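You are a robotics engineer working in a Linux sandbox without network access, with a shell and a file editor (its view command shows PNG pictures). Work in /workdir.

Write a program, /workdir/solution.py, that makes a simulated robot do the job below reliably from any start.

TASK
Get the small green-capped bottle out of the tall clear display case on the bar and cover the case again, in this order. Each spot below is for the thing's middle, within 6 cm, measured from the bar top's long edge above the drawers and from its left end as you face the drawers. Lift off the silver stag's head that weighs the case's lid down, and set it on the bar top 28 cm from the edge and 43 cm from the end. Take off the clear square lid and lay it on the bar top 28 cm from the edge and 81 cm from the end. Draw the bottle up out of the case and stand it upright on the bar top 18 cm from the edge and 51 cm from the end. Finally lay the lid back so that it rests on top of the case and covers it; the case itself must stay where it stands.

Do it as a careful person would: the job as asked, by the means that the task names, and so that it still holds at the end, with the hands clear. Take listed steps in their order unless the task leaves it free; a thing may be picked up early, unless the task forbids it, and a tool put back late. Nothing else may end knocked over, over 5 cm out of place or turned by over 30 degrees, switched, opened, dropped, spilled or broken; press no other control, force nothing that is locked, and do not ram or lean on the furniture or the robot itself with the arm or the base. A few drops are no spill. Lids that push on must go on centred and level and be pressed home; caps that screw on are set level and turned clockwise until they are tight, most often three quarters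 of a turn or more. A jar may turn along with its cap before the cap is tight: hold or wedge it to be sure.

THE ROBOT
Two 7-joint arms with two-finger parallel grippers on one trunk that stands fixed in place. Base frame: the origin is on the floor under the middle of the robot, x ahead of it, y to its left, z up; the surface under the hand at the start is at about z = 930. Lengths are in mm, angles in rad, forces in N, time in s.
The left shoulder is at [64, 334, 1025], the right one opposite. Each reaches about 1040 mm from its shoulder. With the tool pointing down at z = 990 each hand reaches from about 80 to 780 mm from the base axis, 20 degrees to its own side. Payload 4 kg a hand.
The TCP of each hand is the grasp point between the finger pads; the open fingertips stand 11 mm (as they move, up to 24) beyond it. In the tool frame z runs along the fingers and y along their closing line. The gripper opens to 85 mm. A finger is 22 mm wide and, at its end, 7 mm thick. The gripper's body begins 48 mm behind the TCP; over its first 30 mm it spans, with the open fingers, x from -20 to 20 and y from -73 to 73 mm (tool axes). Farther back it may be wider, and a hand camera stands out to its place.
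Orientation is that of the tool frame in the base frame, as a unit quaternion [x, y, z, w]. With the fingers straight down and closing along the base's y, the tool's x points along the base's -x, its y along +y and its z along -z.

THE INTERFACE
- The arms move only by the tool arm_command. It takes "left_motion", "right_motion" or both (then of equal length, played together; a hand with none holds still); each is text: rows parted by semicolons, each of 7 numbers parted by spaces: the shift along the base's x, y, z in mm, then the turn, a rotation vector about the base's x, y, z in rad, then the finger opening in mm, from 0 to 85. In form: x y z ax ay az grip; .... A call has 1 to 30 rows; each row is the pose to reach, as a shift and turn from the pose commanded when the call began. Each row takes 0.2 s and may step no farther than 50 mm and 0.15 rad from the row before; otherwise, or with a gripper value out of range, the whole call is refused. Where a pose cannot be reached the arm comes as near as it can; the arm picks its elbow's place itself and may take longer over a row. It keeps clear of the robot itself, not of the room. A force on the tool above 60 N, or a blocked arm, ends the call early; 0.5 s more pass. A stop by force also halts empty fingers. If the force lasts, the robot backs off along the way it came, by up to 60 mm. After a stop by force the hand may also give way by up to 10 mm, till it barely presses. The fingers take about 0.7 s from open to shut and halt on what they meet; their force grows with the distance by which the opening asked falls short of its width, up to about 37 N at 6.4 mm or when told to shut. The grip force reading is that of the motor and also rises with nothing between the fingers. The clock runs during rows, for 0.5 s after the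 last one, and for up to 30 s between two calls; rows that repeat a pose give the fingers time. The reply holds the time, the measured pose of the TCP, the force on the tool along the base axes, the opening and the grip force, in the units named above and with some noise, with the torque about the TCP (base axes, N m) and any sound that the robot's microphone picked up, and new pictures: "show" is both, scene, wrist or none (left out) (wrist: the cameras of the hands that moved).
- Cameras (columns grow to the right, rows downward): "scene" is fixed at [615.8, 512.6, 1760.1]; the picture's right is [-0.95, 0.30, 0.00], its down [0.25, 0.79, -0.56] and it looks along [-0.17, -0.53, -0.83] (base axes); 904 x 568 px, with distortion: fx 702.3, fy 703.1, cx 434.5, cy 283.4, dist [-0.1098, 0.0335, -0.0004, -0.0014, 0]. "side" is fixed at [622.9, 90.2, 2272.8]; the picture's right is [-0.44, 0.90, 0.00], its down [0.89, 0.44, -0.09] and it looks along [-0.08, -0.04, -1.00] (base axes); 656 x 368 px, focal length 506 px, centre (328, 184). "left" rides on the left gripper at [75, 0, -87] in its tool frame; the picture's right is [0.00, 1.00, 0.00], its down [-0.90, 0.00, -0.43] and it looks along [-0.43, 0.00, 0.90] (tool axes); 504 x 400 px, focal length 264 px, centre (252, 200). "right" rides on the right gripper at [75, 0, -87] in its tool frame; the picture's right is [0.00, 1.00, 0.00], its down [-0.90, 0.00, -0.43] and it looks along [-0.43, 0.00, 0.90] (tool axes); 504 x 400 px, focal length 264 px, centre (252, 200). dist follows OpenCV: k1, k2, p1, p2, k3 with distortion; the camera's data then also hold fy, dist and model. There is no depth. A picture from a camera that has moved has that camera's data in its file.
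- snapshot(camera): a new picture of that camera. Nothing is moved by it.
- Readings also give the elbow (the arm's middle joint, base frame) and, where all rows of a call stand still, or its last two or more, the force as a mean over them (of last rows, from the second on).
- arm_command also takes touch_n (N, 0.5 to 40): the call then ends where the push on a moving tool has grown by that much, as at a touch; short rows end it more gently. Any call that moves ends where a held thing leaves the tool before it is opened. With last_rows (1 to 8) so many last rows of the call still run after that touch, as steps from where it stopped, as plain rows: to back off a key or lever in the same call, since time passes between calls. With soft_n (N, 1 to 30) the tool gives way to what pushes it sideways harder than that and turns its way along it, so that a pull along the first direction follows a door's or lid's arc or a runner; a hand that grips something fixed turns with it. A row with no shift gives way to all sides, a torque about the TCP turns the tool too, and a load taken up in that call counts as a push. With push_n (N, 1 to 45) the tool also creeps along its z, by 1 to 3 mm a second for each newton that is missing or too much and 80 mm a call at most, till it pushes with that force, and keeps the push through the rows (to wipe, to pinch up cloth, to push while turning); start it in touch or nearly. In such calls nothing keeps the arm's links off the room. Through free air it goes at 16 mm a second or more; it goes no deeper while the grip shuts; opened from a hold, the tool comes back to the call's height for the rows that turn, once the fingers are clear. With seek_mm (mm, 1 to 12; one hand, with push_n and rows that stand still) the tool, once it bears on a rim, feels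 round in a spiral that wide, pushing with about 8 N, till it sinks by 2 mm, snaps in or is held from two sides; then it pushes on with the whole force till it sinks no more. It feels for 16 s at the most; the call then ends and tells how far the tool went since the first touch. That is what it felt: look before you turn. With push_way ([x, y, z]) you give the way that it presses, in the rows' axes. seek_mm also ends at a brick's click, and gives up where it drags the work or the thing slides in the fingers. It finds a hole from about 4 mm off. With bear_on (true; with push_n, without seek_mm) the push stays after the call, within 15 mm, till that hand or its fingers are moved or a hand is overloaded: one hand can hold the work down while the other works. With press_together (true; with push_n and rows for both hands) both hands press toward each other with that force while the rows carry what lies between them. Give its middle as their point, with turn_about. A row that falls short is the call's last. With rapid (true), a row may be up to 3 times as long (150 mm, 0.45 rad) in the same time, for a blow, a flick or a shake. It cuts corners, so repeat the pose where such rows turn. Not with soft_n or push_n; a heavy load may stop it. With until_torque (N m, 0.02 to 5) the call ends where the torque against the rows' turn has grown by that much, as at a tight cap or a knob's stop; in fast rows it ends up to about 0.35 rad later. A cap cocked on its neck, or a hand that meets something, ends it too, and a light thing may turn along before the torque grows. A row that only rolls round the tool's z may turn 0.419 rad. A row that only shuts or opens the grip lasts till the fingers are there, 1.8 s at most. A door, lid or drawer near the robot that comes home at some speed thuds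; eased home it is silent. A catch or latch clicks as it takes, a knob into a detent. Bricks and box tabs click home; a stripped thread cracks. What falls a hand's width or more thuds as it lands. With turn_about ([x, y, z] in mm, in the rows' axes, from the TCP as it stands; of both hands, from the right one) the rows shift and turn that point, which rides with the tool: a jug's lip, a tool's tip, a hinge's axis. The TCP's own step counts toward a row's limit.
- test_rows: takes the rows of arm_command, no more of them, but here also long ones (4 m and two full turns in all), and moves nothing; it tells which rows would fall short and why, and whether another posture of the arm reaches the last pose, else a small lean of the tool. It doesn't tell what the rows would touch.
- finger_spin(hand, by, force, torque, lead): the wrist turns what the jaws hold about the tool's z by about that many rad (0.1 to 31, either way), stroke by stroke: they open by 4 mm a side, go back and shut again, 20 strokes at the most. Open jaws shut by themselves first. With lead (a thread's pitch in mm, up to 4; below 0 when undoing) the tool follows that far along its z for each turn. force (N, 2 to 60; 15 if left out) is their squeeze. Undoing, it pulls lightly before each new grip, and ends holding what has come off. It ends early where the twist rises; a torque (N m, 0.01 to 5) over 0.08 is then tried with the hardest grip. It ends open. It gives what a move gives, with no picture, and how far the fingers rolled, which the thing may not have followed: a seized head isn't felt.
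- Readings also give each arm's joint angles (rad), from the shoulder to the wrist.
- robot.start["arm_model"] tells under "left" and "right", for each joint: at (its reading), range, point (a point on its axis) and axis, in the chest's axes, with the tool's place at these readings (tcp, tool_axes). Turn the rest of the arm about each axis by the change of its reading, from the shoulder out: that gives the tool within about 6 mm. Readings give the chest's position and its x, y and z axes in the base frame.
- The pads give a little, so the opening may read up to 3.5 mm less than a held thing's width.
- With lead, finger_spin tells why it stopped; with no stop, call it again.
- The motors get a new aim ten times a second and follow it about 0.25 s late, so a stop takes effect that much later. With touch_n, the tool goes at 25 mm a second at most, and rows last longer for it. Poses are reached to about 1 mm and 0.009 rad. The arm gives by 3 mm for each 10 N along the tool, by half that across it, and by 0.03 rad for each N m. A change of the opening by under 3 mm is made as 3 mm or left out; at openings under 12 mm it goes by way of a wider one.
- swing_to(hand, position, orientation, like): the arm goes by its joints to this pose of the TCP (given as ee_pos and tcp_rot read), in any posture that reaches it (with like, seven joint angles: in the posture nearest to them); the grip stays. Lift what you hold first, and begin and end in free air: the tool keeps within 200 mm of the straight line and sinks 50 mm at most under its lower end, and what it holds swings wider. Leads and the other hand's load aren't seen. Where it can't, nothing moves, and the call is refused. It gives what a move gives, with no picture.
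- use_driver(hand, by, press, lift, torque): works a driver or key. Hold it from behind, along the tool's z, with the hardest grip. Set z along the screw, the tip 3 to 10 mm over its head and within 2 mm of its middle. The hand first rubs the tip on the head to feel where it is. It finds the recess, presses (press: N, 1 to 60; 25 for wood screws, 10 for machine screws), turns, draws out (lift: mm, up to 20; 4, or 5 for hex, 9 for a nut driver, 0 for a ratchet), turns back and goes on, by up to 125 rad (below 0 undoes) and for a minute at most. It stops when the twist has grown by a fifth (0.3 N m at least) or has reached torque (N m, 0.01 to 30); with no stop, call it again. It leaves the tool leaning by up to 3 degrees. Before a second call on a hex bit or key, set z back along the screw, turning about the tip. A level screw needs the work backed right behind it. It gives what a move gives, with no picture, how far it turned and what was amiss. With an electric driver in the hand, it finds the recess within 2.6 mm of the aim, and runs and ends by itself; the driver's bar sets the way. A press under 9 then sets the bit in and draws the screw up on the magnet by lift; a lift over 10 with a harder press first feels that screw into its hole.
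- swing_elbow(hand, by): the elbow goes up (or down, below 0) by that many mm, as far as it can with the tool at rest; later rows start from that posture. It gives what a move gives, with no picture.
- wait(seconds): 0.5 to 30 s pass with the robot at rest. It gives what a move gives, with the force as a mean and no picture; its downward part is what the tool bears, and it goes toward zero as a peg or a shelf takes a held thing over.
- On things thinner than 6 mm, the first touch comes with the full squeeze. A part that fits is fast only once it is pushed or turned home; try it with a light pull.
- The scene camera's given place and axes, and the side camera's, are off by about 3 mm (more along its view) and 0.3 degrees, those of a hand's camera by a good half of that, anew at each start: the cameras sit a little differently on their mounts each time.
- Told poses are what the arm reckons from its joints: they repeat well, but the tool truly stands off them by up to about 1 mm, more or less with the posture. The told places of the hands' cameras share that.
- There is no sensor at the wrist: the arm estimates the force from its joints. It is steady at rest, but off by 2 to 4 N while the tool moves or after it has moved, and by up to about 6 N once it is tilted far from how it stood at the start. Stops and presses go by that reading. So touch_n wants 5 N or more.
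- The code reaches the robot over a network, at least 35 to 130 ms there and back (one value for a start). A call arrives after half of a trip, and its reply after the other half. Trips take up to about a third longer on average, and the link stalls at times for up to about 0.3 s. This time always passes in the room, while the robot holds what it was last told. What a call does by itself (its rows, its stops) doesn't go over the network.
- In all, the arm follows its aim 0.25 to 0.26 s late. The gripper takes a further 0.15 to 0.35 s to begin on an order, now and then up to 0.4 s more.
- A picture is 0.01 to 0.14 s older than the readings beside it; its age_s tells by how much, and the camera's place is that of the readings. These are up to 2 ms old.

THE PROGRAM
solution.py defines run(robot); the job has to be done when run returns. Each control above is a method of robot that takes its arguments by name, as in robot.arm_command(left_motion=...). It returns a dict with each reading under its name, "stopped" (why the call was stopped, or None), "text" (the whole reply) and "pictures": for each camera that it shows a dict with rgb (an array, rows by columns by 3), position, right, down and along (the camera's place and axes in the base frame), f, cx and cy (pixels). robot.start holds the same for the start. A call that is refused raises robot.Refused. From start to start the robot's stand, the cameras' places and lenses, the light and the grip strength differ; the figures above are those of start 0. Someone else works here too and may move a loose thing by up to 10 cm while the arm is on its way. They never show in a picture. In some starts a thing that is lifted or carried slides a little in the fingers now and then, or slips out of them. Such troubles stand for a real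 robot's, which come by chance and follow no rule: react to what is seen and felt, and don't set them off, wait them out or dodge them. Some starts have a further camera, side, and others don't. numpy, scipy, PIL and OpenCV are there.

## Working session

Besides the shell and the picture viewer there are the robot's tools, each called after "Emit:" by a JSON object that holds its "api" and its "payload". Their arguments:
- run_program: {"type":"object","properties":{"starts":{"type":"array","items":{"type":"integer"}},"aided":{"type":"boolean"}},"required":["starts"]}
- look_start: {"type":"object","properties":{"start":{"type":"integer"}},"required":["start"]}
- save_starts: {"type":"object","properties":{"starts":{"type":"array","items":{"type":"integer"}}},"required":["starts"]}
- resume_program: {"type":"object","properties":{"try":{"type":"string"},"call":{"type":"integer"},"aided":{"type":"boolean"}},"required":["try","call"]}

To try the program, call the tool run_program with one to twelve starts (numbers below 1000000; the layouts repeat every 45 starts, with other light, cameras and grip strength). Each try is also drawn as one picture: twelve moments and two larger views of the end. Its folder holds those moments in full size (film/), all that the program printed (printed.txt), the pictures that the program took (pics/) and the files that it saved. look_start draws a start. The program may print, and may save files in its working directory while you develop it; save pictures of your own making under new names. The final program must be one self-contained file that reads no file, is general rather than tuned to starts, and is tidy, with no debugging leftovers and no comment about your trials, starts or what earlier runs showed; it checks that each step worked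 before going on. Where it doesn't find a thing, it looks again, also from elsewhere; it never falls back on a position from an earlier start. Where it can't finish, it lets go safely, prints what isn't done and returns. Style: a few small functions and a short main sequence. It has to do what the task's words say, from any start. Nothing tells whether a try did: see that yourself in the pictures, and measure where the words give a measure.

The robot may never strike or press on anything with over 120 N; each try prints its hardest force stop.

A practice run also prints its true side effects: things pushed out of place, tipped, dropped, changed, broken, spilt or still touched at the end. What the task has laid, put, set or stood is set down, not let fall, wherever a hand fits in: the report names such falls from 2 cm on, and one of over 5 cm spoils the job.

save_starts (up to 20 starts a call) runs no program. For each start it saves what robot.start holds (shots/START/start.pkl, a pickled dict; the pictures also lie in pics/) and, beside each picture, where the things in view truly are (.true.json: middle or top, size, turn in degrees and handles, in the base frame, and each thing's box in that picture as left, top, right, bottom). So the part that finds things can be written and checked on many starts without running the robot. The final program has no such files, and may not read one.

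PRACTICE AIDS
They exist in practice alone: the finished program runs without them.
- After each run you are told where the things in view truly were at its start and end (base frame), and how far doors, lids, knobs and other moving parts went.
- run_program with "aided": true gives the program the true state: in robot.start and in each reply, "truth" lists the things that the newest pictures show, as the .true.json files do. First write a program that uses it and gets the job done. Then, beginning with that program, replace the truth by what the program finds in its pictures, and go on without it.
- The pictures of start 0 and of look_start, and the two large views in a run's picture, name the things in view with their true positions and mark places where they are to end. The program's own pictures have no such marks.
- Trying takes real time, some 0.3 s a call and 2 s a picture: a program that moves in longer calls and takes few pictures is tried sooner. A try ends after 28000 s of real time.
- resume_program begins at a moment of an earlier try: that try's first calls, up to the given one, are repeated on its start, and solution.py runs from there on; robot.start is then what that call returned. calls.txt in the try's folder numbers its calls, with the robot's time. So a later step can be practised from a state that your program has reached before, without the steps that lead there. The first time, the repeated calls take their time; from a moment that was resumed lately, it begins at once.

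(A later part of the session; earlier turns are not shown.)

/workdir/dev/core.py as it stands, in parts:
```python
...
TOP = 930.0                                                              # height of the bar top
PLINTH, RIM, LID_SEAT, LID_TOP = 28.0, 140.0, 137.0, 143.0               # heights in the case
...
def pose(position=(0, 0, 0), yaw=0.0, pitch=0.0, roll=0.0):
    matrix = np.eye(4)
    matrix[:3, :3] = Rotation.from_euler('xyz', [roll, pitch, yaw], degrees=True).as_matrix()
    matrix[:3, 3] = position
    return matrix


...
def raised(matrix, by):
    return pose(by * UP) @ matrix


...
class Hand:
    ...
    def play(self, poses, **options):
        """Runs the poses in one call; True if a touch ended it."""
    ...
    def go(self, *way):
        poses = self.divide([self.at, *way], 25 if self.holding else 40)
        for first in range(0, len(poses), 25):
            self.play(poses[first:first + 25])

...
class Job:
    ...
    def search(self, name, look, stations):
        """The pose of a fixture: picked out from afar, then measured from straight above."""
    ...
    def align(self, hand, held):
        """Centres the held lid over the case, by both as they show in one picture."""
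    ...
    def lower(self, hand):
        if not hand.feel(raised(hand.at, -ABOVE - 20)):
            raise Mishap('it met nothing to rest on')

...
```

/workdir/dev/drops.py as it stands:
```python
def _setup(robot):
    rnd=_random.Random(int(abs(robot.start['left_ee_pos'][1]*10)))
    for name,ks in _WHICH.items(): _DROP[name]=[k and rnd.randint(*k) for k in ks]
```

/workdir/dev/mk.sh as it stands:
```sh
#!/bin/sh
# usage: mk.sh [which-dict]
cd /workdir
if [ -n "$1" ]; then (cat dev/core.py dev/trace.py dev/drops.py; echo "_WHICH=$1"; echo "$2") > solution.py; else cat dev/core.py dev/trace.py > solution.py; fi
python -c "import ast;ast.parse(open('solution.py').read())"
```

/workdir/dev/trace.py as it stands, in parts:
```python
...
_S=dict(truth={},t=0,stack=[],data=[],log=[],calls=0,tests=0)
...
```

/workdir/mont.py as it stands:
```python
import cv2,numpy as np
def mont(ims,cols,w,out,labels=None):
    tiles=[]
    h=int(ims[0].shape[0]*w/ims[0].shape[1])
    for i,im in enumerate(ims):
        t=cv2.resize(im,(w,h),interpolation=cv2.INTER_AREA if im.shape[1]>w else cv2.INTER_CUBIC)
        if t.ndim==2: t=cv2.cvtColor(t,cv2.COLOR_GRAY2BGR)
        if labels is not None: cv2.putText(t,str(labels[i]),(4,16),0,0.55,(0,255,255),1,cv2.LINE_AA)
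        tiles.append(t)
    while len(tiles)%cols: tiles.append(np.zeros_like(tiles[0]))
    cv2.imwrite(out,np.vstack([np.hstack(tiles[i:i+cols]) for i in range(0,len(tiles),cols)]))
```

View /workdir/runs/034_start204/film.png

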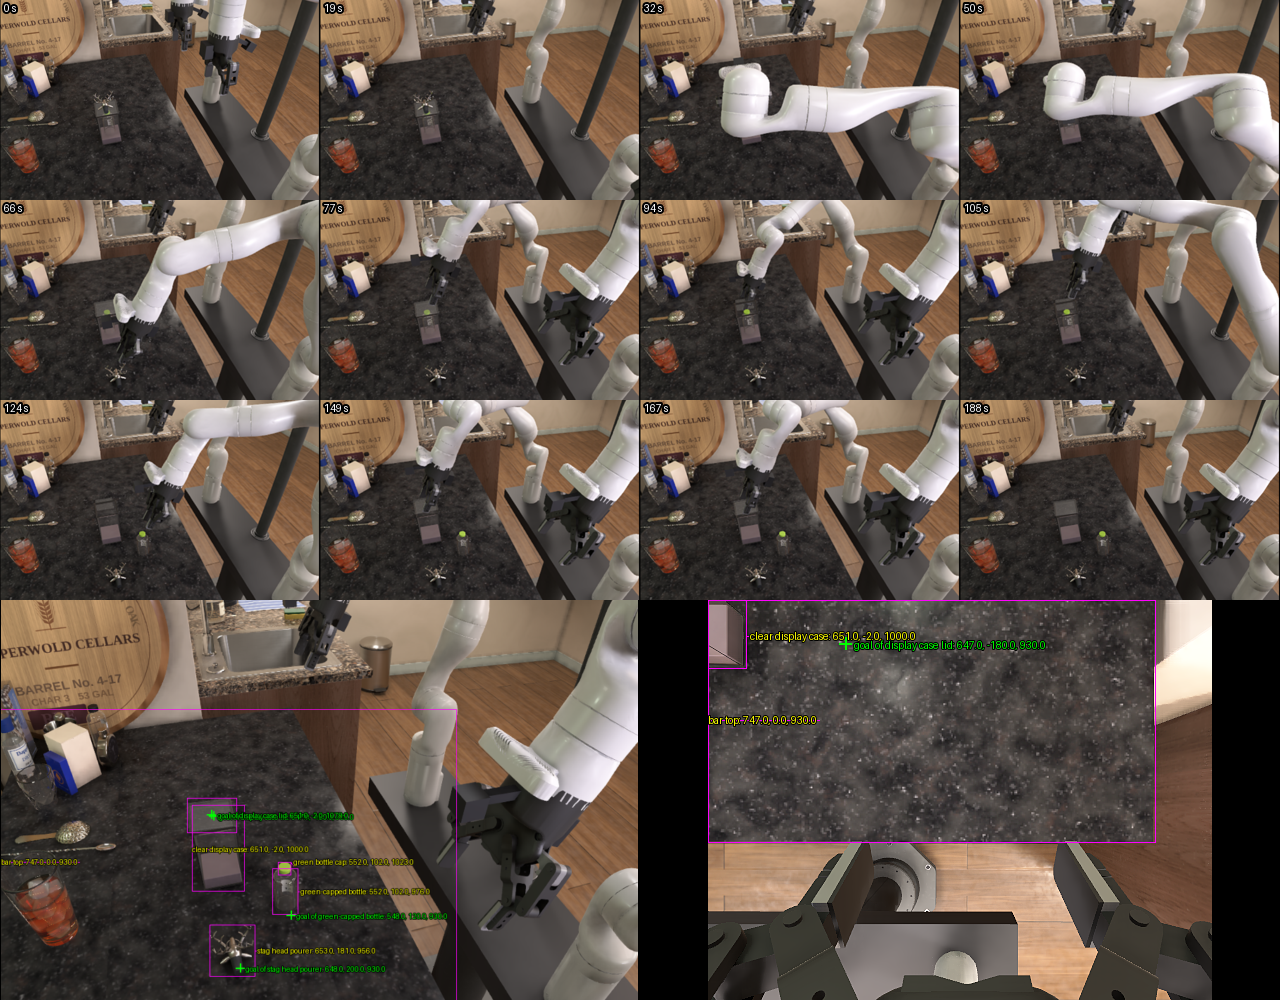

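```bash
cd /workdir/runs/034_start204; ls . pics | head -60; tail -45 calls.txt | cut -c1-200
```

```text
.:
calls.txt
film
film.png
pics
printed.txt
solution.py

pics:
000_left.json
000_left.png
000_right.json
000_right.png
000_scene.json
000_scene.png
000_side.json
000_side.png
011_left.json
011_left.png
015_left.json
015_left.png
019_left.json
019_left.png
022_left.json
022_left.png
026_left.json
026_left.png
032_left.json
032_left.png
051_left.json
051_left.png
057_right.json
057_right.png
062_right.json
062_right.png
076_right.json
076_right.png
082_left.json
082_left.png
088_left.json
088_left.png
103_left.json
103_left.png
109_right.json
109_right.png
113_right.json
113_right.png
123_right.json
123_right.png
125_right.json
125_right.png
127_right.json
127_right.png
129_right.json
129_right.png
133_right.json
133_right.png
136_right.json
136_right.png
138_right.json
91 134.9 s snapshot
92 135.8 s arm_command
93 138.3 s arm_command
94 141.8 s arm_command
95 142.5 s arm_command
96 144.1 s arm_command
97 145.7 s arm_command
98 149.4 s arm_command
99 149.5 s snapshot
100 150.9 s arm_command
101 151.0 s snapshot
102 152.2 s arm_command
103 152.3 s snapshot
104 153.5 s arm_command
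105 153.5 s snapshot
106 156.9 s arm_command
107 157.7 s arm_command
108 157.8 s snapshot
109 161.9 s arm_command
110 163.1 s arm_command
111 163.2 s snapshot
112 164.4 s arm_command
113 164.5 s snapshot
114 165.8 s arm_command
115 165.8 s snapshot
116 167.1 s arm_command
117 167.1 s snapshot
118 168.5 s arm_command
119 168.6 s snapshot
120 171.0 s arm_command
121 171.8 s arm_command
122 171.9 s snapshot
123 175.1 s arm_command
124 176.7 s arm_command
125 177.7 s arm_command
126 177.7 s test_rows
127 178.9 s arm_command
128 179.0 s snapshot
129 179.2 s test_rows
130 182.4 s arm_command
131 182.5 s test_rows
132 185.0 s arm_command
133 185.1 s snapshot
134 186.0 s test_rows
135 188.4 s arm_command
```

```bash
cd /workdir; dev/mk.sh; ls runs/034_start204/pics | tail -22
```

```text
127_right.json
127_right.png
129_right.json
129_right.png
133_right.json
133_right.png
136_right.json
136_right.png
138_right.json
138_right.png
140_right.json
140_right.png
143_right.json
143_right.png
145_right.json
145_right.png
148_right.json
148_right.png
155_right.json
155_right.png
160_left.json
160_left.png
```

Emit:
{"api": "run_program", "payload": {"starts": [204], "aided": true}}

```text
start 204: the program ran to its end; ended at 199 s after 146 calls; force stops 0; side effects: none; picture: runs/035_start204/film.png
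truly, at the start (base frame, mm): stag head pourer middle [652.0, -1.0, 1099.0], turned 0.0 degrees; bar top top [747.0, 0.0, 930.0], turned -90.0 degrees; display case lid middle [650.0, 0.0, 1070.0], turned 0.0 degrees; clear display case middle [650.0, 0.0, 1000.0], turned 0.0 degrees
truly, at the end (base frame, mm): stag head pourer middle [652.0, 181.0, 956.0], turned 0.0 degrees; bar top top [747.0, 0.0, 930.0], turned -90.0 degrees; display case lid middle [651.0, 0.0, 1070.0], turned 0.0 degrees; green-capped bottle middle [552.0, 102.0, 976.0], turned -90.0 degrees; clear display case middle [650.0, -1.0, 1000.0], turned 0.0 degrees; green bottle cap middle [552.0, 102.0, 1023.0], turned -90.0 degrees
truly, parts that move: top left bar cupboard drawer slides from 0 (shut) to 455 (open) mm: 0 at the start, 0 to 0 on the way, 0 at the end; second left bar cupboard drawer slides from 0 (shut) to 455 (open) mm: 0 at the start, 0 to 0 on the way, 0 at the end; gift box lid turns from 0 (shut) to 170 (open) degrees: -0 at the start, -0 to -0 on the way, -0 at the end
t=199 calls 146 tests 28 pics 33
```

```bash
cd /workdir; awk '/place lid/{n++} n>=2' runs/035_start204/log.txt | cut -c1-220 | head -70; cat dev/pics.py
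```

```text
 147.6 place lid
 151.4    r [ 648.5   -0.5 1101.8] f [-1.6  0.2  1.7] w 73.9 gf 36.6  | [ 650.    0. 1086.] y0 t0
 151.4 align
 151.4    pic 15 call 99
 151.4      match n48 r30 z930 rest z0 -> 0.91 [650.3  -2.6] y0.1 (0.0s)
 152.7    r [ 650.4   -0.7 1101.5] f [-1.6  0.5  0.2] w 73.9 gf 36.4  | [ 651.   -1. 1085.] y0 t0
 152.7    pic 16 call 101
 152.7      match n48 r30 z930 rest z0 -> 0.90 [650.3  -2.3] y0.2 (0.0s)
 152.7    align None case [650.3  -2.3] y0.2 | true [ 650.   -1. 1000.] y0 t0 lid [ 651.   -1. 1085.] y0 t0 corner [370.6 612.7]
 157.2    r [ 650.4   -1.1 1089.2] f [-1.6  0.   1.3] w 73.9 gf 36.5 stopped in row 16 (right hand): the force on the tool change | [ 652.   -1. 1073.] y0 t0
 158.1    r [ 650.4   -1.2 1095.3] f [-1.8 -0.7 -1.9] w 73.9 gf 36.6  | [ 651.   -1. 1079.] y0 t0
 158.1 align
 158.1    pic 17 call 104
 158.1      match n48 r30 z930 rest z0 -> 0.89 [650.   -2.4] y0.1 (0.0s)
 159.5    r [ 650.     0.4 1095.9] f [-0.9 -0.8 -0.1] w 73.9 gf 36.4  | [ 651.    0. 1080.] y-1 t0
 159.5    pic 18 call 106
 159.5      match n48 r30 z930 rest z0 -> 0.89 [649.9  -2.4] y-0.0 (0.0s)
 160.8    r [ 649.1   -1.1 1096.1] f [-1.3  0.3  0.3] w 73.9 gf 36.9  | [ 650.   -1. 1080.] y0 t0
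 160.8    pic 19 call 108
 160.8      match n48 r30 z930 rest z0 -> 0.90 [650.1  -2.4] y0.2 (0.0s)
 162.2    r [ 650.3   -0.1 1095.5] f [-1.5 -0.9  0.5] w 73.9 gf 36.0  | [ 651.    0. 1079.] y0 t0
 162.2    pic 20 call 110
 162.2      match n48 r30 z930 rest z0 -> 0.89 [650.   -2.1] y-0.0 (0.0s)
 162.2    align None case [650.   -2.1] y-0.0 | true [ 650.   -1. 1000.] y0 t0 lid [ 651.    0. 1079.] y0 t0 corner [370.6 612.7]
 165.2    r [ 650.2    0.4 1089.1] f [-1.8 -0.1  2.5] w 73.9 gf 36.2 stopped in row 9 (right hand): the force on the tool changed | [ 651.    0. 1073.] y0 t0
 166.0    r [ 650.2    0.3 1096.4] f [-1.  -0.3 -0.2] w 73.9 gf 36.6  | [ 651.    0. 1080.] y0 t0
 166.0 align
 166.0    pic 21 call 113
 166.0      match n48 r30 z930 rest z0 -> 0.89 [649.6  -2.2] y0.2 (0.0s)
 167.3    r [ 649.1   -0.9 1096.5] f [0.1 0.7 0.5] w 73.9 gf 36.7  | [ 650.   -1. 1080.] y0 t0
 167.3    pic 22 call 115
 167.3      match n48 r30 z930 rest z0 -> 0.90 [649.8  -2.4] y0.2 (0.0s)
 168.7    r [ 650.3   -0.8 1095.9] f [-0.9  0.4 -0.1] w 73.9 gf 36.5  | [ 651.   -1. 1080.] y0 t0
 168.7    pic 23 call 117
 168.7      match n48 r30 z930 rest z0 -> 0.89 [649.7  -2.5] y0.1 (0.0s)
 170.2    r [ 649.6    0.4 1095.9] f [-0.5 -0.1  0.7] w 73.9 gf 36.5  | [ 650.    0. 1080.] y-1 t0
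 170.2    pic 24 call 119
 170.2      match n48 r30 z930 rest z0 -> 0.90 [649.9  -2.2] y-0.1 (0.0s)
 171.5    r [ 650.3   -0.3 1095.9] f [-1.7 -0.3  0.9] w 73.9 gf 36.7  | [ 651.    0. 1080.] y0 t0
 171.5    pic 25 call 121
 171.5      match n48 r30 z930 rest z0 -> 0.89 [649.7  -2.5] y0.1 (0.0s)
 172.9    r [ 649.2    0.2 1095.8] f [-1.  -0.7  1.2] w 73.9 gf 36.9  | [ 650.    0. 1080.] y0 t0
 172.9    align None case [649.7  -2.5] y0.1 | true [ 650.   -1. 1000.] y0 t0 lid [ 650.    0. 1080.] y0 t0 corner [370.6 612.7]
 175.9    r [ 649.3   -0.1 1088.4] f [-1.4 -0.1  1.4] w 73.9 gf 36.3 stopped in row 12 (right hand): the force on the tool change | [ 650.    0. 1072.] y0 t0
 176.7    r [ 649.3    0.5 1096. ] f [-2.2 -0.6  0.3] w 73.9 gf 36.2  | [ 650.    1. 1080.] y0 t0
 176.7 align
 176.7    pic 26 call 125
 176.7      match n48 r30 z930 rest z0 -> 0.90 [649.9  -2.6] y0.1 (0.0s)
 178.0    r [ 650.1   -1.5 1095.6] f [-2.3  0.   0. ] w 73.9 gf 36.8  | [ 651.   -1. 1079.] y0 t0
 178.0    pic 27 call 127
 178.0      match n48 r30 z930 rest z0 -> 0.90 [649.8  -2.5] y0.4 (0.0s)
 179.2    r [ 649.4    0.5 1096. ] f [-0.2 -0.3  0.1] w 73.9 gf 36.3  | [ 650.    1. 1080.] y0 t0
 179.2    pic 28 call 129
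 179.2      match n48 r30 z930 rest z0 -> 0.90 [650.   -2.3] y0.1 (0.0s)
 180.5    r [ 650.7    0.1 1095.8] f [-0.6  0.   0.2] w 73.9 gf 36.8  | [ 652.    0. 1080.] y0 t0
 180.5    pic 29 call 131
 180.5      match n48 r30 z930 rest z0 -> 0.88 [649.9  -2.7] y0.5 (0.0s)
 181.8    r [ 649.4    0.1 1096.5] f [-0.6 -0.4  0.2] w 73.9 gf 36.1  | [ 651.    0. 1080.] y0 t0
 181.8    pic 30 call 133
 181.8      match n48 r30 z930 rest z0 -> 0.90 [650.   -2.2] y0.3 (0.0s)
 181.8    align None case [650.   -2.2] y0.3 | true [ 650.   -1. 1000.] y0 t0 lid [ 651.    0. 1080.] y0 t0 corner [370.6 612.7]
 185.6    r [ 649.6   -0.9 1086.3] f [-0.6 -0.6  1.8] w 73.9 gf 36.9 stopped in row 13 (right hand): the force on the tool change | [ 651.   -1. 1070.] y0 t0
 187.1    r [ 649.6   -0.9 1086.2] f [-0.9 -0.3  1.3] w 84.8 gf 0.0  | [ 651.    0. 1070.] y0 t0
 188.1    r [ 628.1    0.1 1131.1] f [-0.8 -0.7  0. ] w 84.8 gf 0.2  | [ 651.    0. 1070.] y0 t0
 188.1 find lid
 189.3    r [ 621.2   -1.4 1162.9] f [-1.7 -0.8  0.5] w 84.8 gf 0.1  
 189.3    pic 31 call 139
 189.3      match n48 r30 z930 rest z0 -> 0.88 [649.6  -2.1] y0.0 (0.0s)
 189.3      match n96 r35 z1067 rest z0 -> 0.94 [650.1  -2.5] y-0.6 (0.1s)
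 189.3   notice lid True [ 650.1   -2.5 1067. ] y-0.6 look 0 | true [ 651.    0. 1070.] y0 t0
import pickle,sys,glob
sys.path.insert(0,'.'); sys.path.insert(0,'dev')
from mont import *
ims=[];lab=[]
for a in sys.argv[2:]:
    run,idx=a.split(':'); D=pickle.load(open(f'runs/{run}/data.pkl','rb'))
    for i in idx.split(','):
        e=D[int(i)]; ims.append(e['pic']['rgb'][...,::-1].copy()); lab.append(f"{run} {i} {e['label']}")
c=int(sys.argv[1]); mont(ims,c,min(504,1600//c),'v/a.png',lab)
```

```bash
cd /workdir; cat > dev/seats.py <<'EOF'
import re,glob,sys,numpy as np
num=lambda s:[float(x) for x in s.split()]
rows=[]
for f in sorted(glob.glob('runs/*/log.txt')):
    if int(f.split('/')[1][:3])<int(sys.argv[1]): continue
    L=open(f).read().split('\n'); out=[]
    for i,l in enumerate(L):
        m=re.search(r'align None case \[(.*?)\] y(\S+) \| true \[(.*?)\]',l)
        if m and i+1<len(L):
            n=re.search(r'([lr]) \[(.*?)\] f .*\| \[(.*?)\] y(\S+) t(\S+)',L[i+1])
            if n:
                c=np.array(num(m.group(3))); lid=np.array(num(n.group(3))); est=np.array(num(m.group(1)))
                rows.append((*(lid-c)[:2],lid[2],len(out)))
                out.append('%s(%d,%d)z%d'%(n.group(1),*(lid-c)[:2],lid[2]-1070))
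    if out and (len(out)>1 or len(sys.argv)>2): print(f.split('/')[1],' '.join(out))
R=np.array(rows); first=R[R[:,3]==0]
print(len(first),'first tries; sunk',(first[:,2]<=1071).sum(),'mean off',first[:,:2].mean(0),'sd',first[:,:2].std(0))
EOF
python dev/seats.py 20
```

```text
020_start19 r(2,0)z2 r(0,0)z1
025_start14 r(38,-70)z-121 r(42,-70)z-137 r(51,-78)z-137 r(0,-1)z0
027_start20 r(0,1)z2 r(0,0)z3 r(-1,0)z0
030_start22 r(2,1)z2 r(1,2)z3 r(1,2)z3 r(1,1)z3
033_start29 r(1,0)z3 r(1,0)z0
035_start204 r(2,0)z3 r(1,1)z3 r(0,1)z2 r(1,0)z0
25 first tries; sunk 20 mean off [ 1.88 -2.72] sd [ 7.42061992 13.74778528]
```

```bash
cd /workdir; python dev/seats.py 20 all; cat > solution.py <<'EOF'
import numpy as np
np.set_printoptions(precision=2, suppress=True, linewidth=200)
def run(robot):
    def mv(x,y,z,n=1,**k):
        r=robot.arm_command(right_motion='; '.join('%f %f %f 0 0 0 64'%(x*(i+1)/n,y*(i+1)/n,z*(i+1)/n) for i in range(n)),**k)
        t=[t for t in r['truth'] if t['name']=='display case lid']
        print((x,y,z),np.array(r['right_ee_pos']),np.array(r['right_tcp_rot'])*1000,t[0]['centre'] if t else None,r['stopped'])
    print(robot.start['right_ee_pos'])
    for i in range(8):
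        mv(0,0,7); mv(0,0,-7,7,touch_n=6)
    for i in range(3): mv(0,0,0)
    for i in range(4): mv(0.3,0,0)
    for i in range(4): mv(0,0,-1)
EOF
```

```text
020_start10 r(0,0)z0
020_start11 r(1,1)z0
020_start15 r(0,0)z0
020_start16 r(1,-1)z1
020_start17 r(-1,0)z0
020_start19 r(2,0)z2 r(0,0)z1
020_start5 r(1,1)z0
020_start8 r(0,1)z0
020_start9 r(1,0)z0
025_start0 r(0,0)z0
025_start13 r(0,0)z0
025_start14 r(38,-70)z-121 r(42,-70)z-137 r(51,-78)z-137 r(0,-1)z0
025_start7 r(1,0)z0
026_start23 r(0,0)z0
026_start24 r(0,0)z0
027_start20 r(0,1)z2 r(0,0)z3 r(-1,0)z0
027_start25 r(0,-1)z0
028_start28 r(-1,-1)z0
030_start22 r(2,1)z2 r(1,2)z3 r(1,2)z3 r(1,1)z3
030_start23 r(0,1)z0
033_start20 r(0,0)z0
033_start24 r(-1,-1)z0
033_start25 r(0,0)z0
033_start29 r(1,0)z3 r(1,0)z0
035_start204 r(2,0)z3 r(1,1)z3 r(0,1)z2 r(1,0)z0
25 first tries; sunk 20 mean off [ 1.88 -2.72] sd [ 7.42061992 13.74778528]
```

Emit:
{"api": "resume_program", "payload": {"try": "035_start204", "call": 98, "aided": true}}

```text
start 204: the program ran to its end; ended at 182 s after 27 calls; force stops 0; side effects: case lid is still touched; picture: runs/036_start204/film.png
truly, at the start (base frame, mm): stag head pourer middle [652.0, -1.0, 1099.0], turned 0.0 degrees; bar top top [747.0, 0.0, 930.0], turned -90.0 degrees; display case lid middle [650.0, 0.0, 1070.0], turned 0.0 degrees; clear display case middle [650.0, 0.0, 1000.0], turned 0.0 degrees
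truly, at the end (base frame, mm): stag head pourer middle [652.0, 181.0, 956.0], turned 0.0 degrees; bar top top [747.0, 0.0, 930.0], turned -90.0 degrees; display case lid middle [651.0, 0.0, 1081.0], turned 0.0 degrees; green-capped bottle middle [552.0, 102.0, 976.0], turned -90.0 degrees; clear display case middle [650.0, -1.0, 1000.0], turned 0.0 degrees; green bottle cap middle [552.0, 102.0, 1023.0], turned -90.0 degrees; ice cube middle [931.0, 62.0, 1035.0], turned -52.0 degrees; ice cube middle [940.0, 43.0, 1019.0], turned -63.0 degrees; mixing glass middle [931.0, 63.0, 1005.0], turned -90.0 degrees; julep strainer middle [979.0, -195.0, 941.0], turned -94.0 degrees; bar spoon middle [968.0, -136.0, 938.0], turned 174.0 degrees; right bar cupboard drawer middle [621.0, -300.0, 777.0], slid to 0.0 (shut 0.0, open 455.0); top left bar cupboard drawer middle [621.0, 300.0, 777.0], slid to 0.0 (shut 0.0, open 455.0)
truly, parts that move: top left bar cupboard drawer slides from 0 (shut) to 455 (open) mm: 0 at the start, 0 to 0 on the way, 0 at the end; second left bar cupboard drawer slides from 0 (shut) to 455 (open) mm: 0 at the start, 0 to 0 on the way, 0 at the end; right bar cupboard drawer slides from 0 (shut) to 455 (open) mm: 0 at the start, 0 to 0 on the way, 0 at the end; gift box lid turns from 0 (shut) to 170 (open) degrees: -0 at the start, -0 to -0 on the way, -0 at the end
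[648.7, -0.3, 1101.8]
(0, 0, 7) [ 648.7   -0.6 1108.1] [976.   4. 216.  -1.] [650.0, 0.0, 1092.0] None
(0, 0, -7) [ 649.2   -0.2 1100.3] [976.   4. 216.   0.] [650.0, 0.0, 1084.0] None
(0, 0, 7) [ 649.2   -0.5 1108.4] [976.   4. 216.   0.] [650.0, 0.0, 1092.0] None
(0, 0, -7) [ 649.1   -0.2 1100.9] [976.   4. 216.   0.] [650.0, 0.0, 1085.0] None
(0, 0, 7) [ 649.3   -0.1 1107.8] [976.   4. 216.   0.] [650.0, 0.0, 1092.0] None
(0, 0, -7) [ 649.3   -1.1 1100.9] [976.   4. 216.   0.] [650.0, -1.0, 1085.0] None
(0, 0, 7) [ 648.6   -0.4 1108.2] [976.   4. 216.   0.] [650.0, 0.0, 1092.0] None
(0, 0, -7) [ 649.4   -0.1 1100.5] [976.   4. 215.   0.] [650.0, 0.0, 1085.0] None
(0, 0, 7) [ 648.7   -0.2 1108.1] [976.   4. 215.   0.] [650.0, 0.0, 1092.0] None
(0, 0, -7) [ 648.9   -0.2 1100.7] [976.   4. 215.   0.] [650.0, 0.0, 1084.0] None
(0, 0, 7) [ 648.7   -0.4 1108.1] [976.   4. 215.   0.] [650.0, 0.0, 1092.0] None
(0, 0, -7) [ 649.2   -0.2 1101.1] [976.   4. 215.   0.] [650.0, 0.0, 1085.0] None
(0, 0, 7) [ 649.3   -0.3 1108.1] [976.   4. 215.   0.] [650.0, 0.0, 1092.0] None
(0, 0, -7) [ 649.1   -0.2 1101. ] [976.   4. 217.   0.] [650.0, 0.0, 1085.0] None
(0, 0, 7) [ 649.4   -0.1 1107.2] [976.   4. 216.   0.] [650.0, 0.0, 1091.0] None
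(0, 0, -7) [ 648.9   -1.  1101.3] [976.   3. 216.   0.] [650.0, -1.0, 1085.0] None
(0, 0, 0) [ 648.9   -0.8 1101.4] [976.   4. 216.   0.] [650.0, -1.0, 1085.0] None
(0, 0, 0) [ 648.8   -0.8 1101.3] [976.   4. 216.   0.] [650.0, -1.0, 1085.0] None
(0, 0, 0) [ 648.8   -0.8 1101.3] [976.   4. 216.   0.] [650.0, -1.0, 1085.0] None
(0.3, 0, 0) [ 648.8   -0.8 1101.3] [976.   4. 216.   0.] [650.0, -1.0, 1085.0] None
(0.3, 0, 0) [ 648.8   -0.8 1101.3] [976.   4. 216.   0.] [650.0, -1.0, 1085.0] None
(0.3, 0, 0) [ 649.8   -0.2 1100.4] [976.   4. 216.   0.] [651.0, 0.0, 1084.0] None
(0.3, 0, 0) [ 650.    -0.2 1101. ] [976.   4. 216.   0.] [651.0, 0.0, 1085.0] None
(0, 0, -1) [ 650.1   -0.5 1099.6] [976.   4. 216.   0.] [651.0, 0.0, 1083.0] None
(0, 0, -1) [ 650.    -0.6 1098.5] [976.   4. 216.   0.] [651.0, 0.0, 1082.0] None
(0, 0, -1) [ 649.9   -0.5 1098.2] [976.   4. 216.   0.] [651.0, 0.0, 1082.0] None
(0, 0, -1) [ 649.9   -0.3 1097.6] [976.   4. 216.   0.] [651.0, 0.0, 1081.0] None
```

```bash
cd /workdir; cat > solution.py <<'EOF'
import numpy as np
np.set_printoptions(precision=1, suppress=True, linewidth=200)
def run(robot):
    S={'p':np.array(robot.start['right_ee_pos'])}
    def mv(x,y,z,n=1,show=True,**k):
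        r=robot.arm_command(right_motion='; '.join('%f %f %f 0 0 0 64'%(x*(i+1)/n,y*(i+1)/n,z*(i+1)/n) for i in range(n)),**k)
        T={t['name']:t for t in r['truth']}; S['p']=np.array(r['right_ee_pos']); S['c']=T['clear display case']['centre']
        if show: print(r['time'],S['p'],r['right_ft_force'],[(T[n]['centre'],T[n]['yaw'],T[n]['tilt']) for n in('display case lid','clear display case')],(r['stopped'] or '')[:200])
        return r
    robot.snapshot(camera='right'); mv(0,0,0)
    for dx,dy in ((2,0),(0,2),(-2,0),(0,-2),(2,2),(-2,-2)):
        print('offset',dx,dy)
        mv(0,0,1100-S['p'][2],show=False)
        mv(S['c'][0]-1+dx-S['p'][0],S['c'][1]+dy-S['p'][1],0,show=False)
        mv(0,0,-20,20,touch_n=6)
        r=mv(0,0,0,3,push_n=6,seek_mm=3,push_way=[0,0,-1])
        if dx==2 and dy==0: print(r['text'][:900])
EOF
```

```text
(no output)
```

Emit:
{"api": "resume_program", "payload": {"try": "035_start204", "call": 98, "aided": true}}

```text
start 204: the program ran to its end; ended at 282 s after 26 calls; force stops 0; side effects: display case is still touched; case lid is still touched; picture: runs/037_start204/film.png
truly, at the start (base frame, mm): stag head pourer middle [652.0, -1.0, 1099.0], turned 0.0 degrees; bar top top [747.0, 0.0, 930.0], turned -90.0 degrees; display case lid middle [650.0, 0.0, 1070.0], turned 0.0 degrees; clear display case middle [650.0, 0.0, 1000.0], turned 0.0 degrees
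truly, at the end (base frame, mm): stag head pourer middle [652.0, 181.0, 956.0], turned 0.0 degrees; bar top top [747.0, 0.0, 930.0], turned -90.0 degrees; display case lid middle [652.0, 0.0, 1070.0], turned 1.0 degrees; green-capped bottle middle [552.0, 102.0, 976.0], turned -90.0 degrees; clear display case middle [653.0, 1.0, 1000.0], turned 2.0 degrees; green bottle cap middle [552.0, 102.0, 1023.0], turned -90.0 degrees; ice cube middle [931.0, 62.0, 1035.0], turned -52.0 degrees; ice cube middle [940.0, 43.0, 1019.0], turned -63.0 degrees; mixing glass middle [931.0, 63.0, 1005.0], turned -90.0 degrees; julep strainer middle [979.0, -195.0, 941.0], turned -94.0 degrees; bar spoon middle [968.0, -136.0, 938.0], turned 174.0 degrees
6, 0.016, 0.218, -0.004]
right_ft_force: [-1.9, 1.0, 5.6]
right_mean force: [-1.3, -0.54, 6.35]
right_wrist_torque: [0.05, -0.1, -0.17]
right_grip_width: 73.9
right_grip_force: 36.4
right_joint angles: [0.485, 0.646, -0.276, 0.927, 0.445, 1.246, -0.716]
right_elbow: [285.0, -216.9, 1362.0]
right joints allow a turn about the tool's z of: [2.618, -4.014]
the right tool went since the first touch: [0.5, -2.4, -2.0]
chest position: [-0.1, -0.1, 1024.6]
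chest axes: [[1.0, 0.0, 0.0001], [0.0, 1.0, 
offset 0 2
179.0 [ 651.9   -1.8 1091. ] [-1.1, -1.6, 1.9] [([653.0, -2.0, 1073.0], 1.0, 0), ([653.0, -4.0, 1000.0], 1.0, 0)] stopped in row 10 (right hand): the force on the tool changed by as much as was asked; the commanded pose now lies on the row's line, as far along as the tool got
196.1 [ 651.7   -1.2 1087.4] [-2.8, -0.9, 6.5] [([653.0, -1.0, 1070.0], 1.0, 0), ([652.0, -1.0, 1000.0], 1.0, 0)] 
offset -2 0
200.6 [ 650.5   -0.9 1089.8] [-0.1, -0.7, 2.0] [([651.0, -1.0, 1072.0], 1.0, 1), ([653.0, -1.0, 1000.0], 1.0, 0)] stopped in row 12 (right hand): the force on the tool changed by as much as was asked; the commanded pose now lies on the row's line, as far along as the tool got
217.7 [ 653.1    2.  1087. ] [-4.1, -1.7, 6.1] [([654.0, 2.0, 1070.0], 2.0, 0), ([655.0, 2.0, 1000.0], 2.0, 0)] 
offset 0 -2
221.9 [ 653.8   -0.4 1089.9] [-2.2, -1.2, 2.0] [([655.0, 0.0, 1073.0], 1.0, 0), ([655.0, 2.0, 1000.0], 2.0, 0)] stopped in row 10 (right hand): the force on the tool changed by as much as was asked; the commanded pose now lies on the row's line, as far along as the tool got
239.1 [ 651.6    4.2 1086.2] [-3.9, -3.2, 8.6] [([653.0, 4.0, 1070.0], 0.0, 0), ([653.0, 4.0, 1000.0], 0.0, 0)] 
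offset 2 2
243.1 [ 653.1    7.1 1089. ] [-1.3, -1.7, 3.2] [([654.0, 7.0, 1073.0], 1.0, 0), ([652.0, 5.0, 1000.0], 0.0, 0)] stopped in row 10 (right hand): the force on the tool changed by as much as was asked; the commanded pose now lies on the row's line, as far along as the tool got
260.3 [ 652.1    3.5 1085.5] [0.0, -0.2, 6.5] [([653.0, 4.0, 1070.0], 0.0, 0), ([654.0, 4.0, 1000.0], 1.0, 0)] 
offset -2 -2
265.0 [ 649.9    2.  1088.4] [-2.4, 0.3, 3.2] [([651.0, 2.0, 1073.0], 1.0, 0), ([653.0, 4.0, 1000.0], 1.0, 0)] stopped in row 13 (right hand): the force on the tool changed by as much as was asked; the commanded pose now lies on the row's line, as far along as the tool got
282.2 [ 651.1   -0.3 1084.6] [0.0, 1.4, 5.9] [([652.0, 0.0, 1070.0], 1.0, 0), ([653.0, 1.0, 1000.0], 2.0, 0)]
```

```bash
cd /workdir; python - <<'EOF'
import pickle,cv2,numpy as np
D=pickle.load(open('runs/035_start204/data.pkl','rb'))
ims=[]
for i in (15,20,31):
    im=D[i]['pic']['rgb'][...,::-1][70:310,132:372]
    im=np.clip((im.astype(float)-20)*1.8,0,255).astype(np.uint8)
    ims.append(cv2.resize(im,None,fx=2.2,fy=2.2,interpolation=cv2.INTER_CUBIC))
cv2.imwrite('v/a.png',np.hstack(ims))
EOF
```

```text
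(no output)
```

View /workdir/v/a.png

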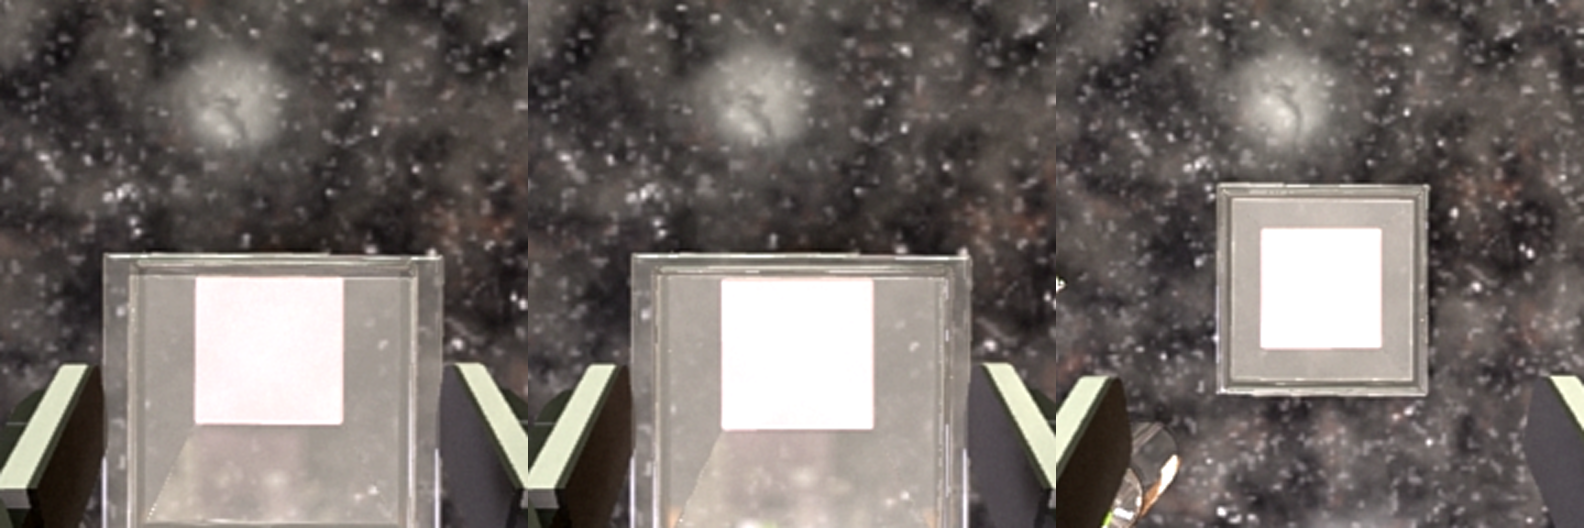

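```bash
cd /workdir; cat > solution.py <<'EOF'
import numpy as np
np.set_printoptions(precision=1, suppress=True, linewidth=200)
def run(robot):
    S={'p':np.array(robot.start['right_ee_pos'])}
    def rows(R,**k):
        r=robot.arm_command(right_motion='; '.join('%f %f %f 0 0 0 64'%tuple(x) for x in R),**k)
        T={t['name']:t for t in r['truth']}; S['p']=np.array(r['right_ee_pos']); S['c']=T['clear display case']['centre']
        l,c=T['display case lid'],T['clear display case']
        return 'z%.1f f%.0f (%d,%d)z%d t%d'%(S['p'][2],r['right_ft_force'][2],l['centre'][0]-c['centre'][0],l['centre'][1]-c['centre'][1],l['centre'][2]-1070,l['tilt'])
    def mv(x,y,z,n=1,**k): return rows([np.array((x,y,z))*(i+1)/n for i in range(n)],**k)
    robot.snapshot(camera='right'); mv(0,0,0)
    for dx,dy in ((0,0),(1.6,0),(0,1.6),(-1.6,0),(0,-1.6),(1.6,1.6),(-1.6,-1.6),(1.6,-1.6),(-1.6,1.6),(2.2,0),(0,-2.2),(0,0)):
        mv(0,0,1100-S['p'][2])
        mv(S['c'][0]-1+dx-S['p'][0],S['c'][1]+dy-S['p'][1],0)
        a=mv(0,0,-20,20,touch_n=6)
        t=np.radians(np.arange(0,540,30)); r=np.minimum(t/2,1.6)
        b=rows(list(np.c_[r*np.cos(t),r*np.sin(t),0*t-0.5])+[(0,0,-0.5)])
        mv(0,0,1.5)
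        c=mv(0,0,-10,10,touch_n=6)
        print((dx,dy),a,'|',b,'|',c,S['c'][:2])
EOF
```

```text
(no output)
```

Emit:
{"api": "resume_program", "payload": {"try": "035_start204", "call": 98, "aided": true}}

```text
start 204: the program crashed; ended at 152 s after 4 calls; force stops 0; side effects: none; picture: runs/038_start204/film.png
truly, at the start (base frame, mm): stag head pourer middle [652.0, -1.0, 1099.0], turned 0.0 degrees; bar top top [747.0, 0.0, 930.0], turned -90.0 degrees; display case lid middle [650.0, 0.0, 1070.0], turned 0.0 degrees; clear display case middle [650.0, 0.0, 1000.0], turned 0.0 degrees
truly, at the end (base frame, mm): stag head pourer middle [652.0, 181.0, 956.0], turned 0.0 degrees; bar top top [747.0, 0.0, 930.0], turned -90.0 degrees; display case lid middle [653.0, -103.0, 933.0], turned 1.0 degrees; green-capped bottle middle [552.0, 102.0, 976.0], turned -90.0 degrees; clear display case middle [650.0, -1.0, 1000.0], turned 0.0 degrees; green bottle cap middle [552.0, 102.0, 1023.0], turned -90.0 degrees; ice cube middle [931.0, 62.0, 1035.0], turned -52.0 degrees; ice cube middle [940.0, 43.0, 1019.0], turned -63.0 degrees; mixing glass middle [931.0, 63.0, 1005.0], turned -90.0 degrees; julep strainer middle [979.0, -195.0, 941.0], turned -94.0 degrees; bar spoon middle [968.0, -136.0, 938.0], turned 174.0 degrees; hip flask cap middle [872.0, -443.0, 1022.0], turned -102.0 degrees
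Traceback (most recent call last):
  File "solution.py", line 14, in run
    mv(S['c'][0]-1+dx-S['p'][0],S['c'][1]+dy-S['p'][1],0)
    ~~^^^^^^^^^^^^^^^^^^^^^^^^^^^^^^^^^^^^^^^^^^^^^^^^^^^
  File "solution.py", line 10, in mv
    def mv(x,y,z,n=1,**k): return rows([np.array((x,y,z))*(i+1)/n for i in range(n)],**k)
                                  ~~~~^^^^^^^^^^^^^^^^^^^^^^^^^^^^^^^^^^^^^^^^^^^^^^^^^^^
  File "solution.py", line 6, in rows
    r=robot.arm_command(right_motion='; '.join('%f %f %f 0 0 0 64'%tuple(x) for x in R),**k)
Refused: row 1 steps farther than a row can; nothing moved
```

```bash
cd /workdir; cat runs/038_start204/calls.txt | tail -12; cat runs/038_start204/printed.txt | head; ls runs/038_start204/pics | tail -5
```

```text
90 136.8 s arm_command
91 136.9 s snapshot
92 137.7 s arm_command
93 140.2 s arm_command
94 143.7 s arm_command
95 144.4 s arm_command
96 146.0 s arm_command
97 147.6 s arm_command
98 150.7 s arm_command
99 150.8 s snapshot
100 151.5 s arm_command
101 152.3 s arm_command
Traceback (most recent call last):
  File "solution.py", line 14, in run
    mv(S['c'][0]-1+dx-S['p'][0],S['c'][1]+dy-S['p'][1],0)
    ~~^^^^^^^^^^^^^^^^^^^^^^^^^^^^^^^^^^^^^^^^^^^^^^^^^^^
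  File "solution.py", line 10, in mv
    def mv(x,y,z,n=1,**k): return rows([np.array((x,y,z))*(i+1)/n for i in range(n)],**k)
123_right.json
123_right.png
```

View /workdir/runs/038_start204/film.png

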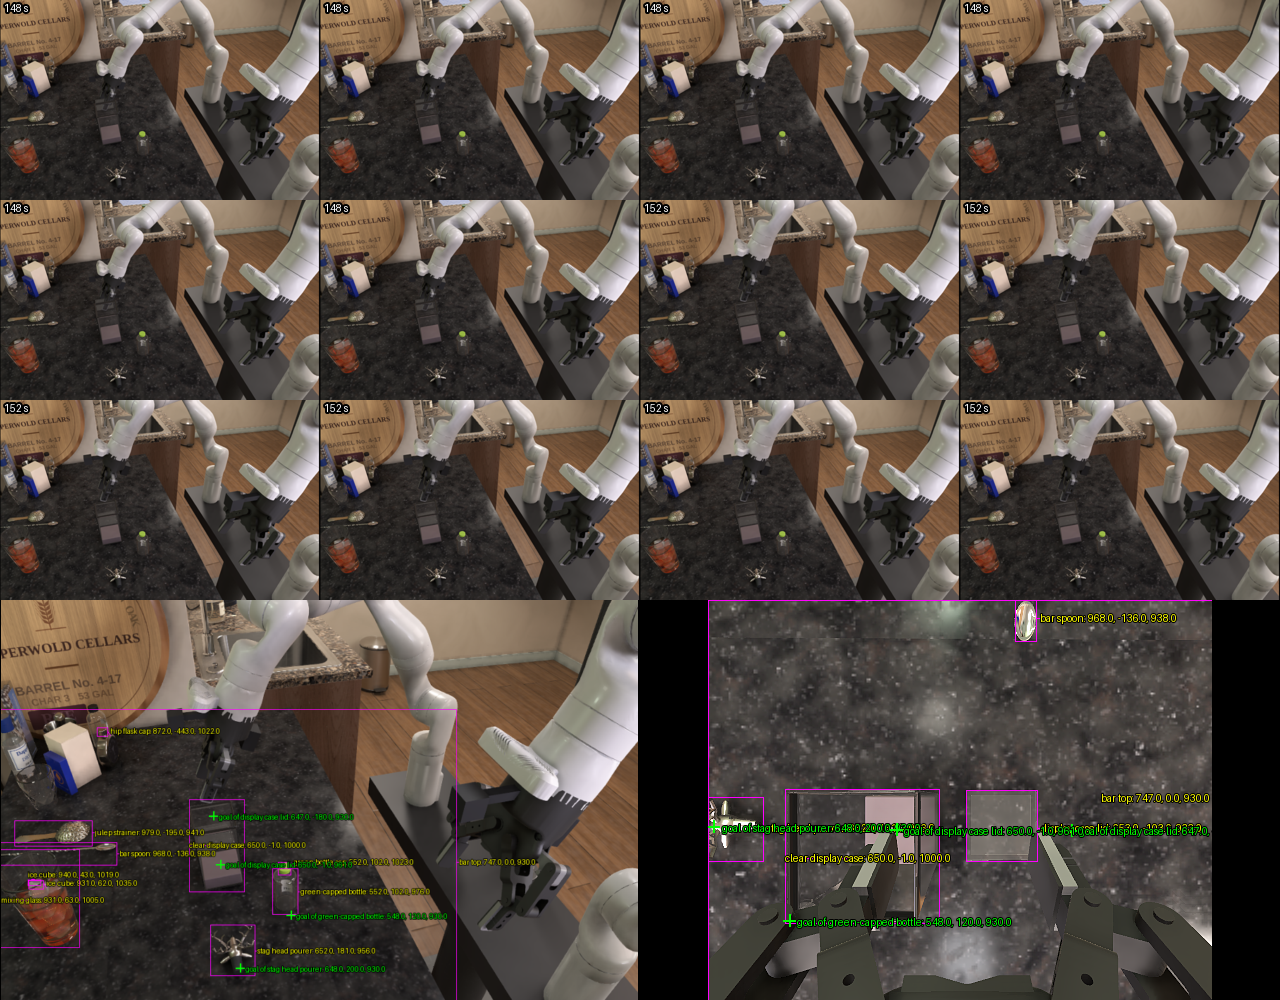

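Emit:
{"api": "resume_program", "payload": {"try": "036_start204", "call": 99, "aided": true}}

```text
start 204: the program crashed; ended at 152 s after 4 calls; force stops 0; side effects: none; picture: runs/039_start204/film.png
truly, at the start (base frame, mm): stag head pourer middle [652.0, -1.0, 1099.0], turned 0.0 degrees; bar top top [747.0, 0.0, 930.0], turned -90.0 degrees; display case lid middle [650.0, 0.0, 1070.0], turned 0.0 degrees; clear display case middle [650.0, 0.0, 1000.0], turned 0.0 degrees
truly, at the end (base frame, mm): stag head pourer middle [652.0, 181.0, 956.0], turned 0.0 degrees; bar top top [747.0, 0.0, 930.0], turned -90.0 degrees; display case lid middle [653.0, -197.0, 933.0], turned 1.0 degrees; green-capped bottle middle [552.0, 102.0, 976.0], turned -90.0 degrees; clear display case middle [650.0, -1.0, 1000.0], turned 0.0 degrees; green bottle cap middle [552.0, 102.0, 1023.0], turned -90.0 degrees; julep strainer middle [979.0, -195.0, 941.0], turned -94.0 degrees; hip flask cap middle [872.0, -443.0, 1022.0], turned -102.0 degrees; ice cube middle [940.0, 43.0, 1019.0], turned -63.0 degrees; ice cube middle [931.0, 62.0, 1035.0], turned -52.0 degrees; round hip flask middle [872.0, -443.0, 977.0], turned -102.0 degrees; gift box lid middle [942.0, -402.0, 1053.0], turned to -0.0 degrees (shut 0.0, open 170.0); bar spoon middle [968.0, -136.0, 938.0], turned 174.0 degrees; mixing glass middle [931.0, 63.0, 1005.0], turned -90.0 degrees; cream gift box middle [944.0, -404.0, 991.0], turned -49.0 degrees; playing card box middle [971.0, -361.0, 975.0], turned -49.0 degrees
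truly, parts that move: gift box lid turns from 0 (shut) to 170 (open) degrees: -0 at the start, -0 to -0 on the way, -0 at the end
Traceback (most recent call last):
  File "solution.py", line 14, in run
    mv(S['c'][0]-1+dx-S['p'][0],S['c'][1]+dy-S['p'][1],0)
    ~~^^^^^^^^^^^^^^^^^^^^^^^^^^^^^^^^^^^^^^^^^^^^^^^^^^^
  File "solution.py", line 10, in mv
    def mv(x,y,z,n=1,**k): return rows([np.array((x,y,z))*(i+1)/n for i in range(n)],**k)
                                  ~~~~^^^^^^^^^^^^^^^^^^^^^^^^^^^^^^^^^^^^^^^^^^^^^^^^^^^
  File "solution.py", line 6, in rows
    r=robot.arm_command(right_motion='; '.join('%f %f %f 0 0 0 64'%tuple(x) for x in R),**k)
Refused: row 1 steps farther than a row can; nothing moved
```

```bash
cd /workdir; cat > dev/rubtest.py <<'EOF'

def _seat(self, hand, held):
    def st():
        l,c=_S['truth']['display case lid'],_S['truth']['clear display case']
        return 'h%.1f f%.0f (%d,%d)z%d t%d'%((hand.at@held)[2,3]-TOP-LID_SEAT,hand.reply[hand.name+'_ft_force'][2],l['centre'][0]-c['centre'][0],l['centre'][1]-c['centre'][1],l['centre'][2]-1070,l['tilt'])
    for k,(dx,dy) in enumerate(_OFFS):
        if k: hand.go(raised(hand.at,9))
        self.align(hand, held)
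        hand.go(pose((dx,dy,0))@hand.at)
        self.lower(hand); a=st()
        t=np.radians(np.arange(0,540,30)); r=np.minimum(t/2,_R)
        at=hand.at
        hand.play([pose(p)@at for p in list(np.c_[r*np.cos(t),r*np.sin(t),0*t-_Z])+[(0,0,-_Z)]]); b=st()
        hand.go(raised(hand.at,1.5))
        self.lower(hand)
        print((dx,dy),a,'|',b,'|',st(),_S['truth']['clear display case']['centre'][:2])
Job.seat=_seat
_OFFS=((0,0),(1.6,0),(0,1.6),(-1.6,0),(0,-1.6),(1.5,1.5),(-1.5,-1.5),(0,0)); _R=1.6; _Z=0.5
EOF
cat dev/core.py dev/trace.py dev/rubtest.py > solution.py
```

```text
(no output)
```

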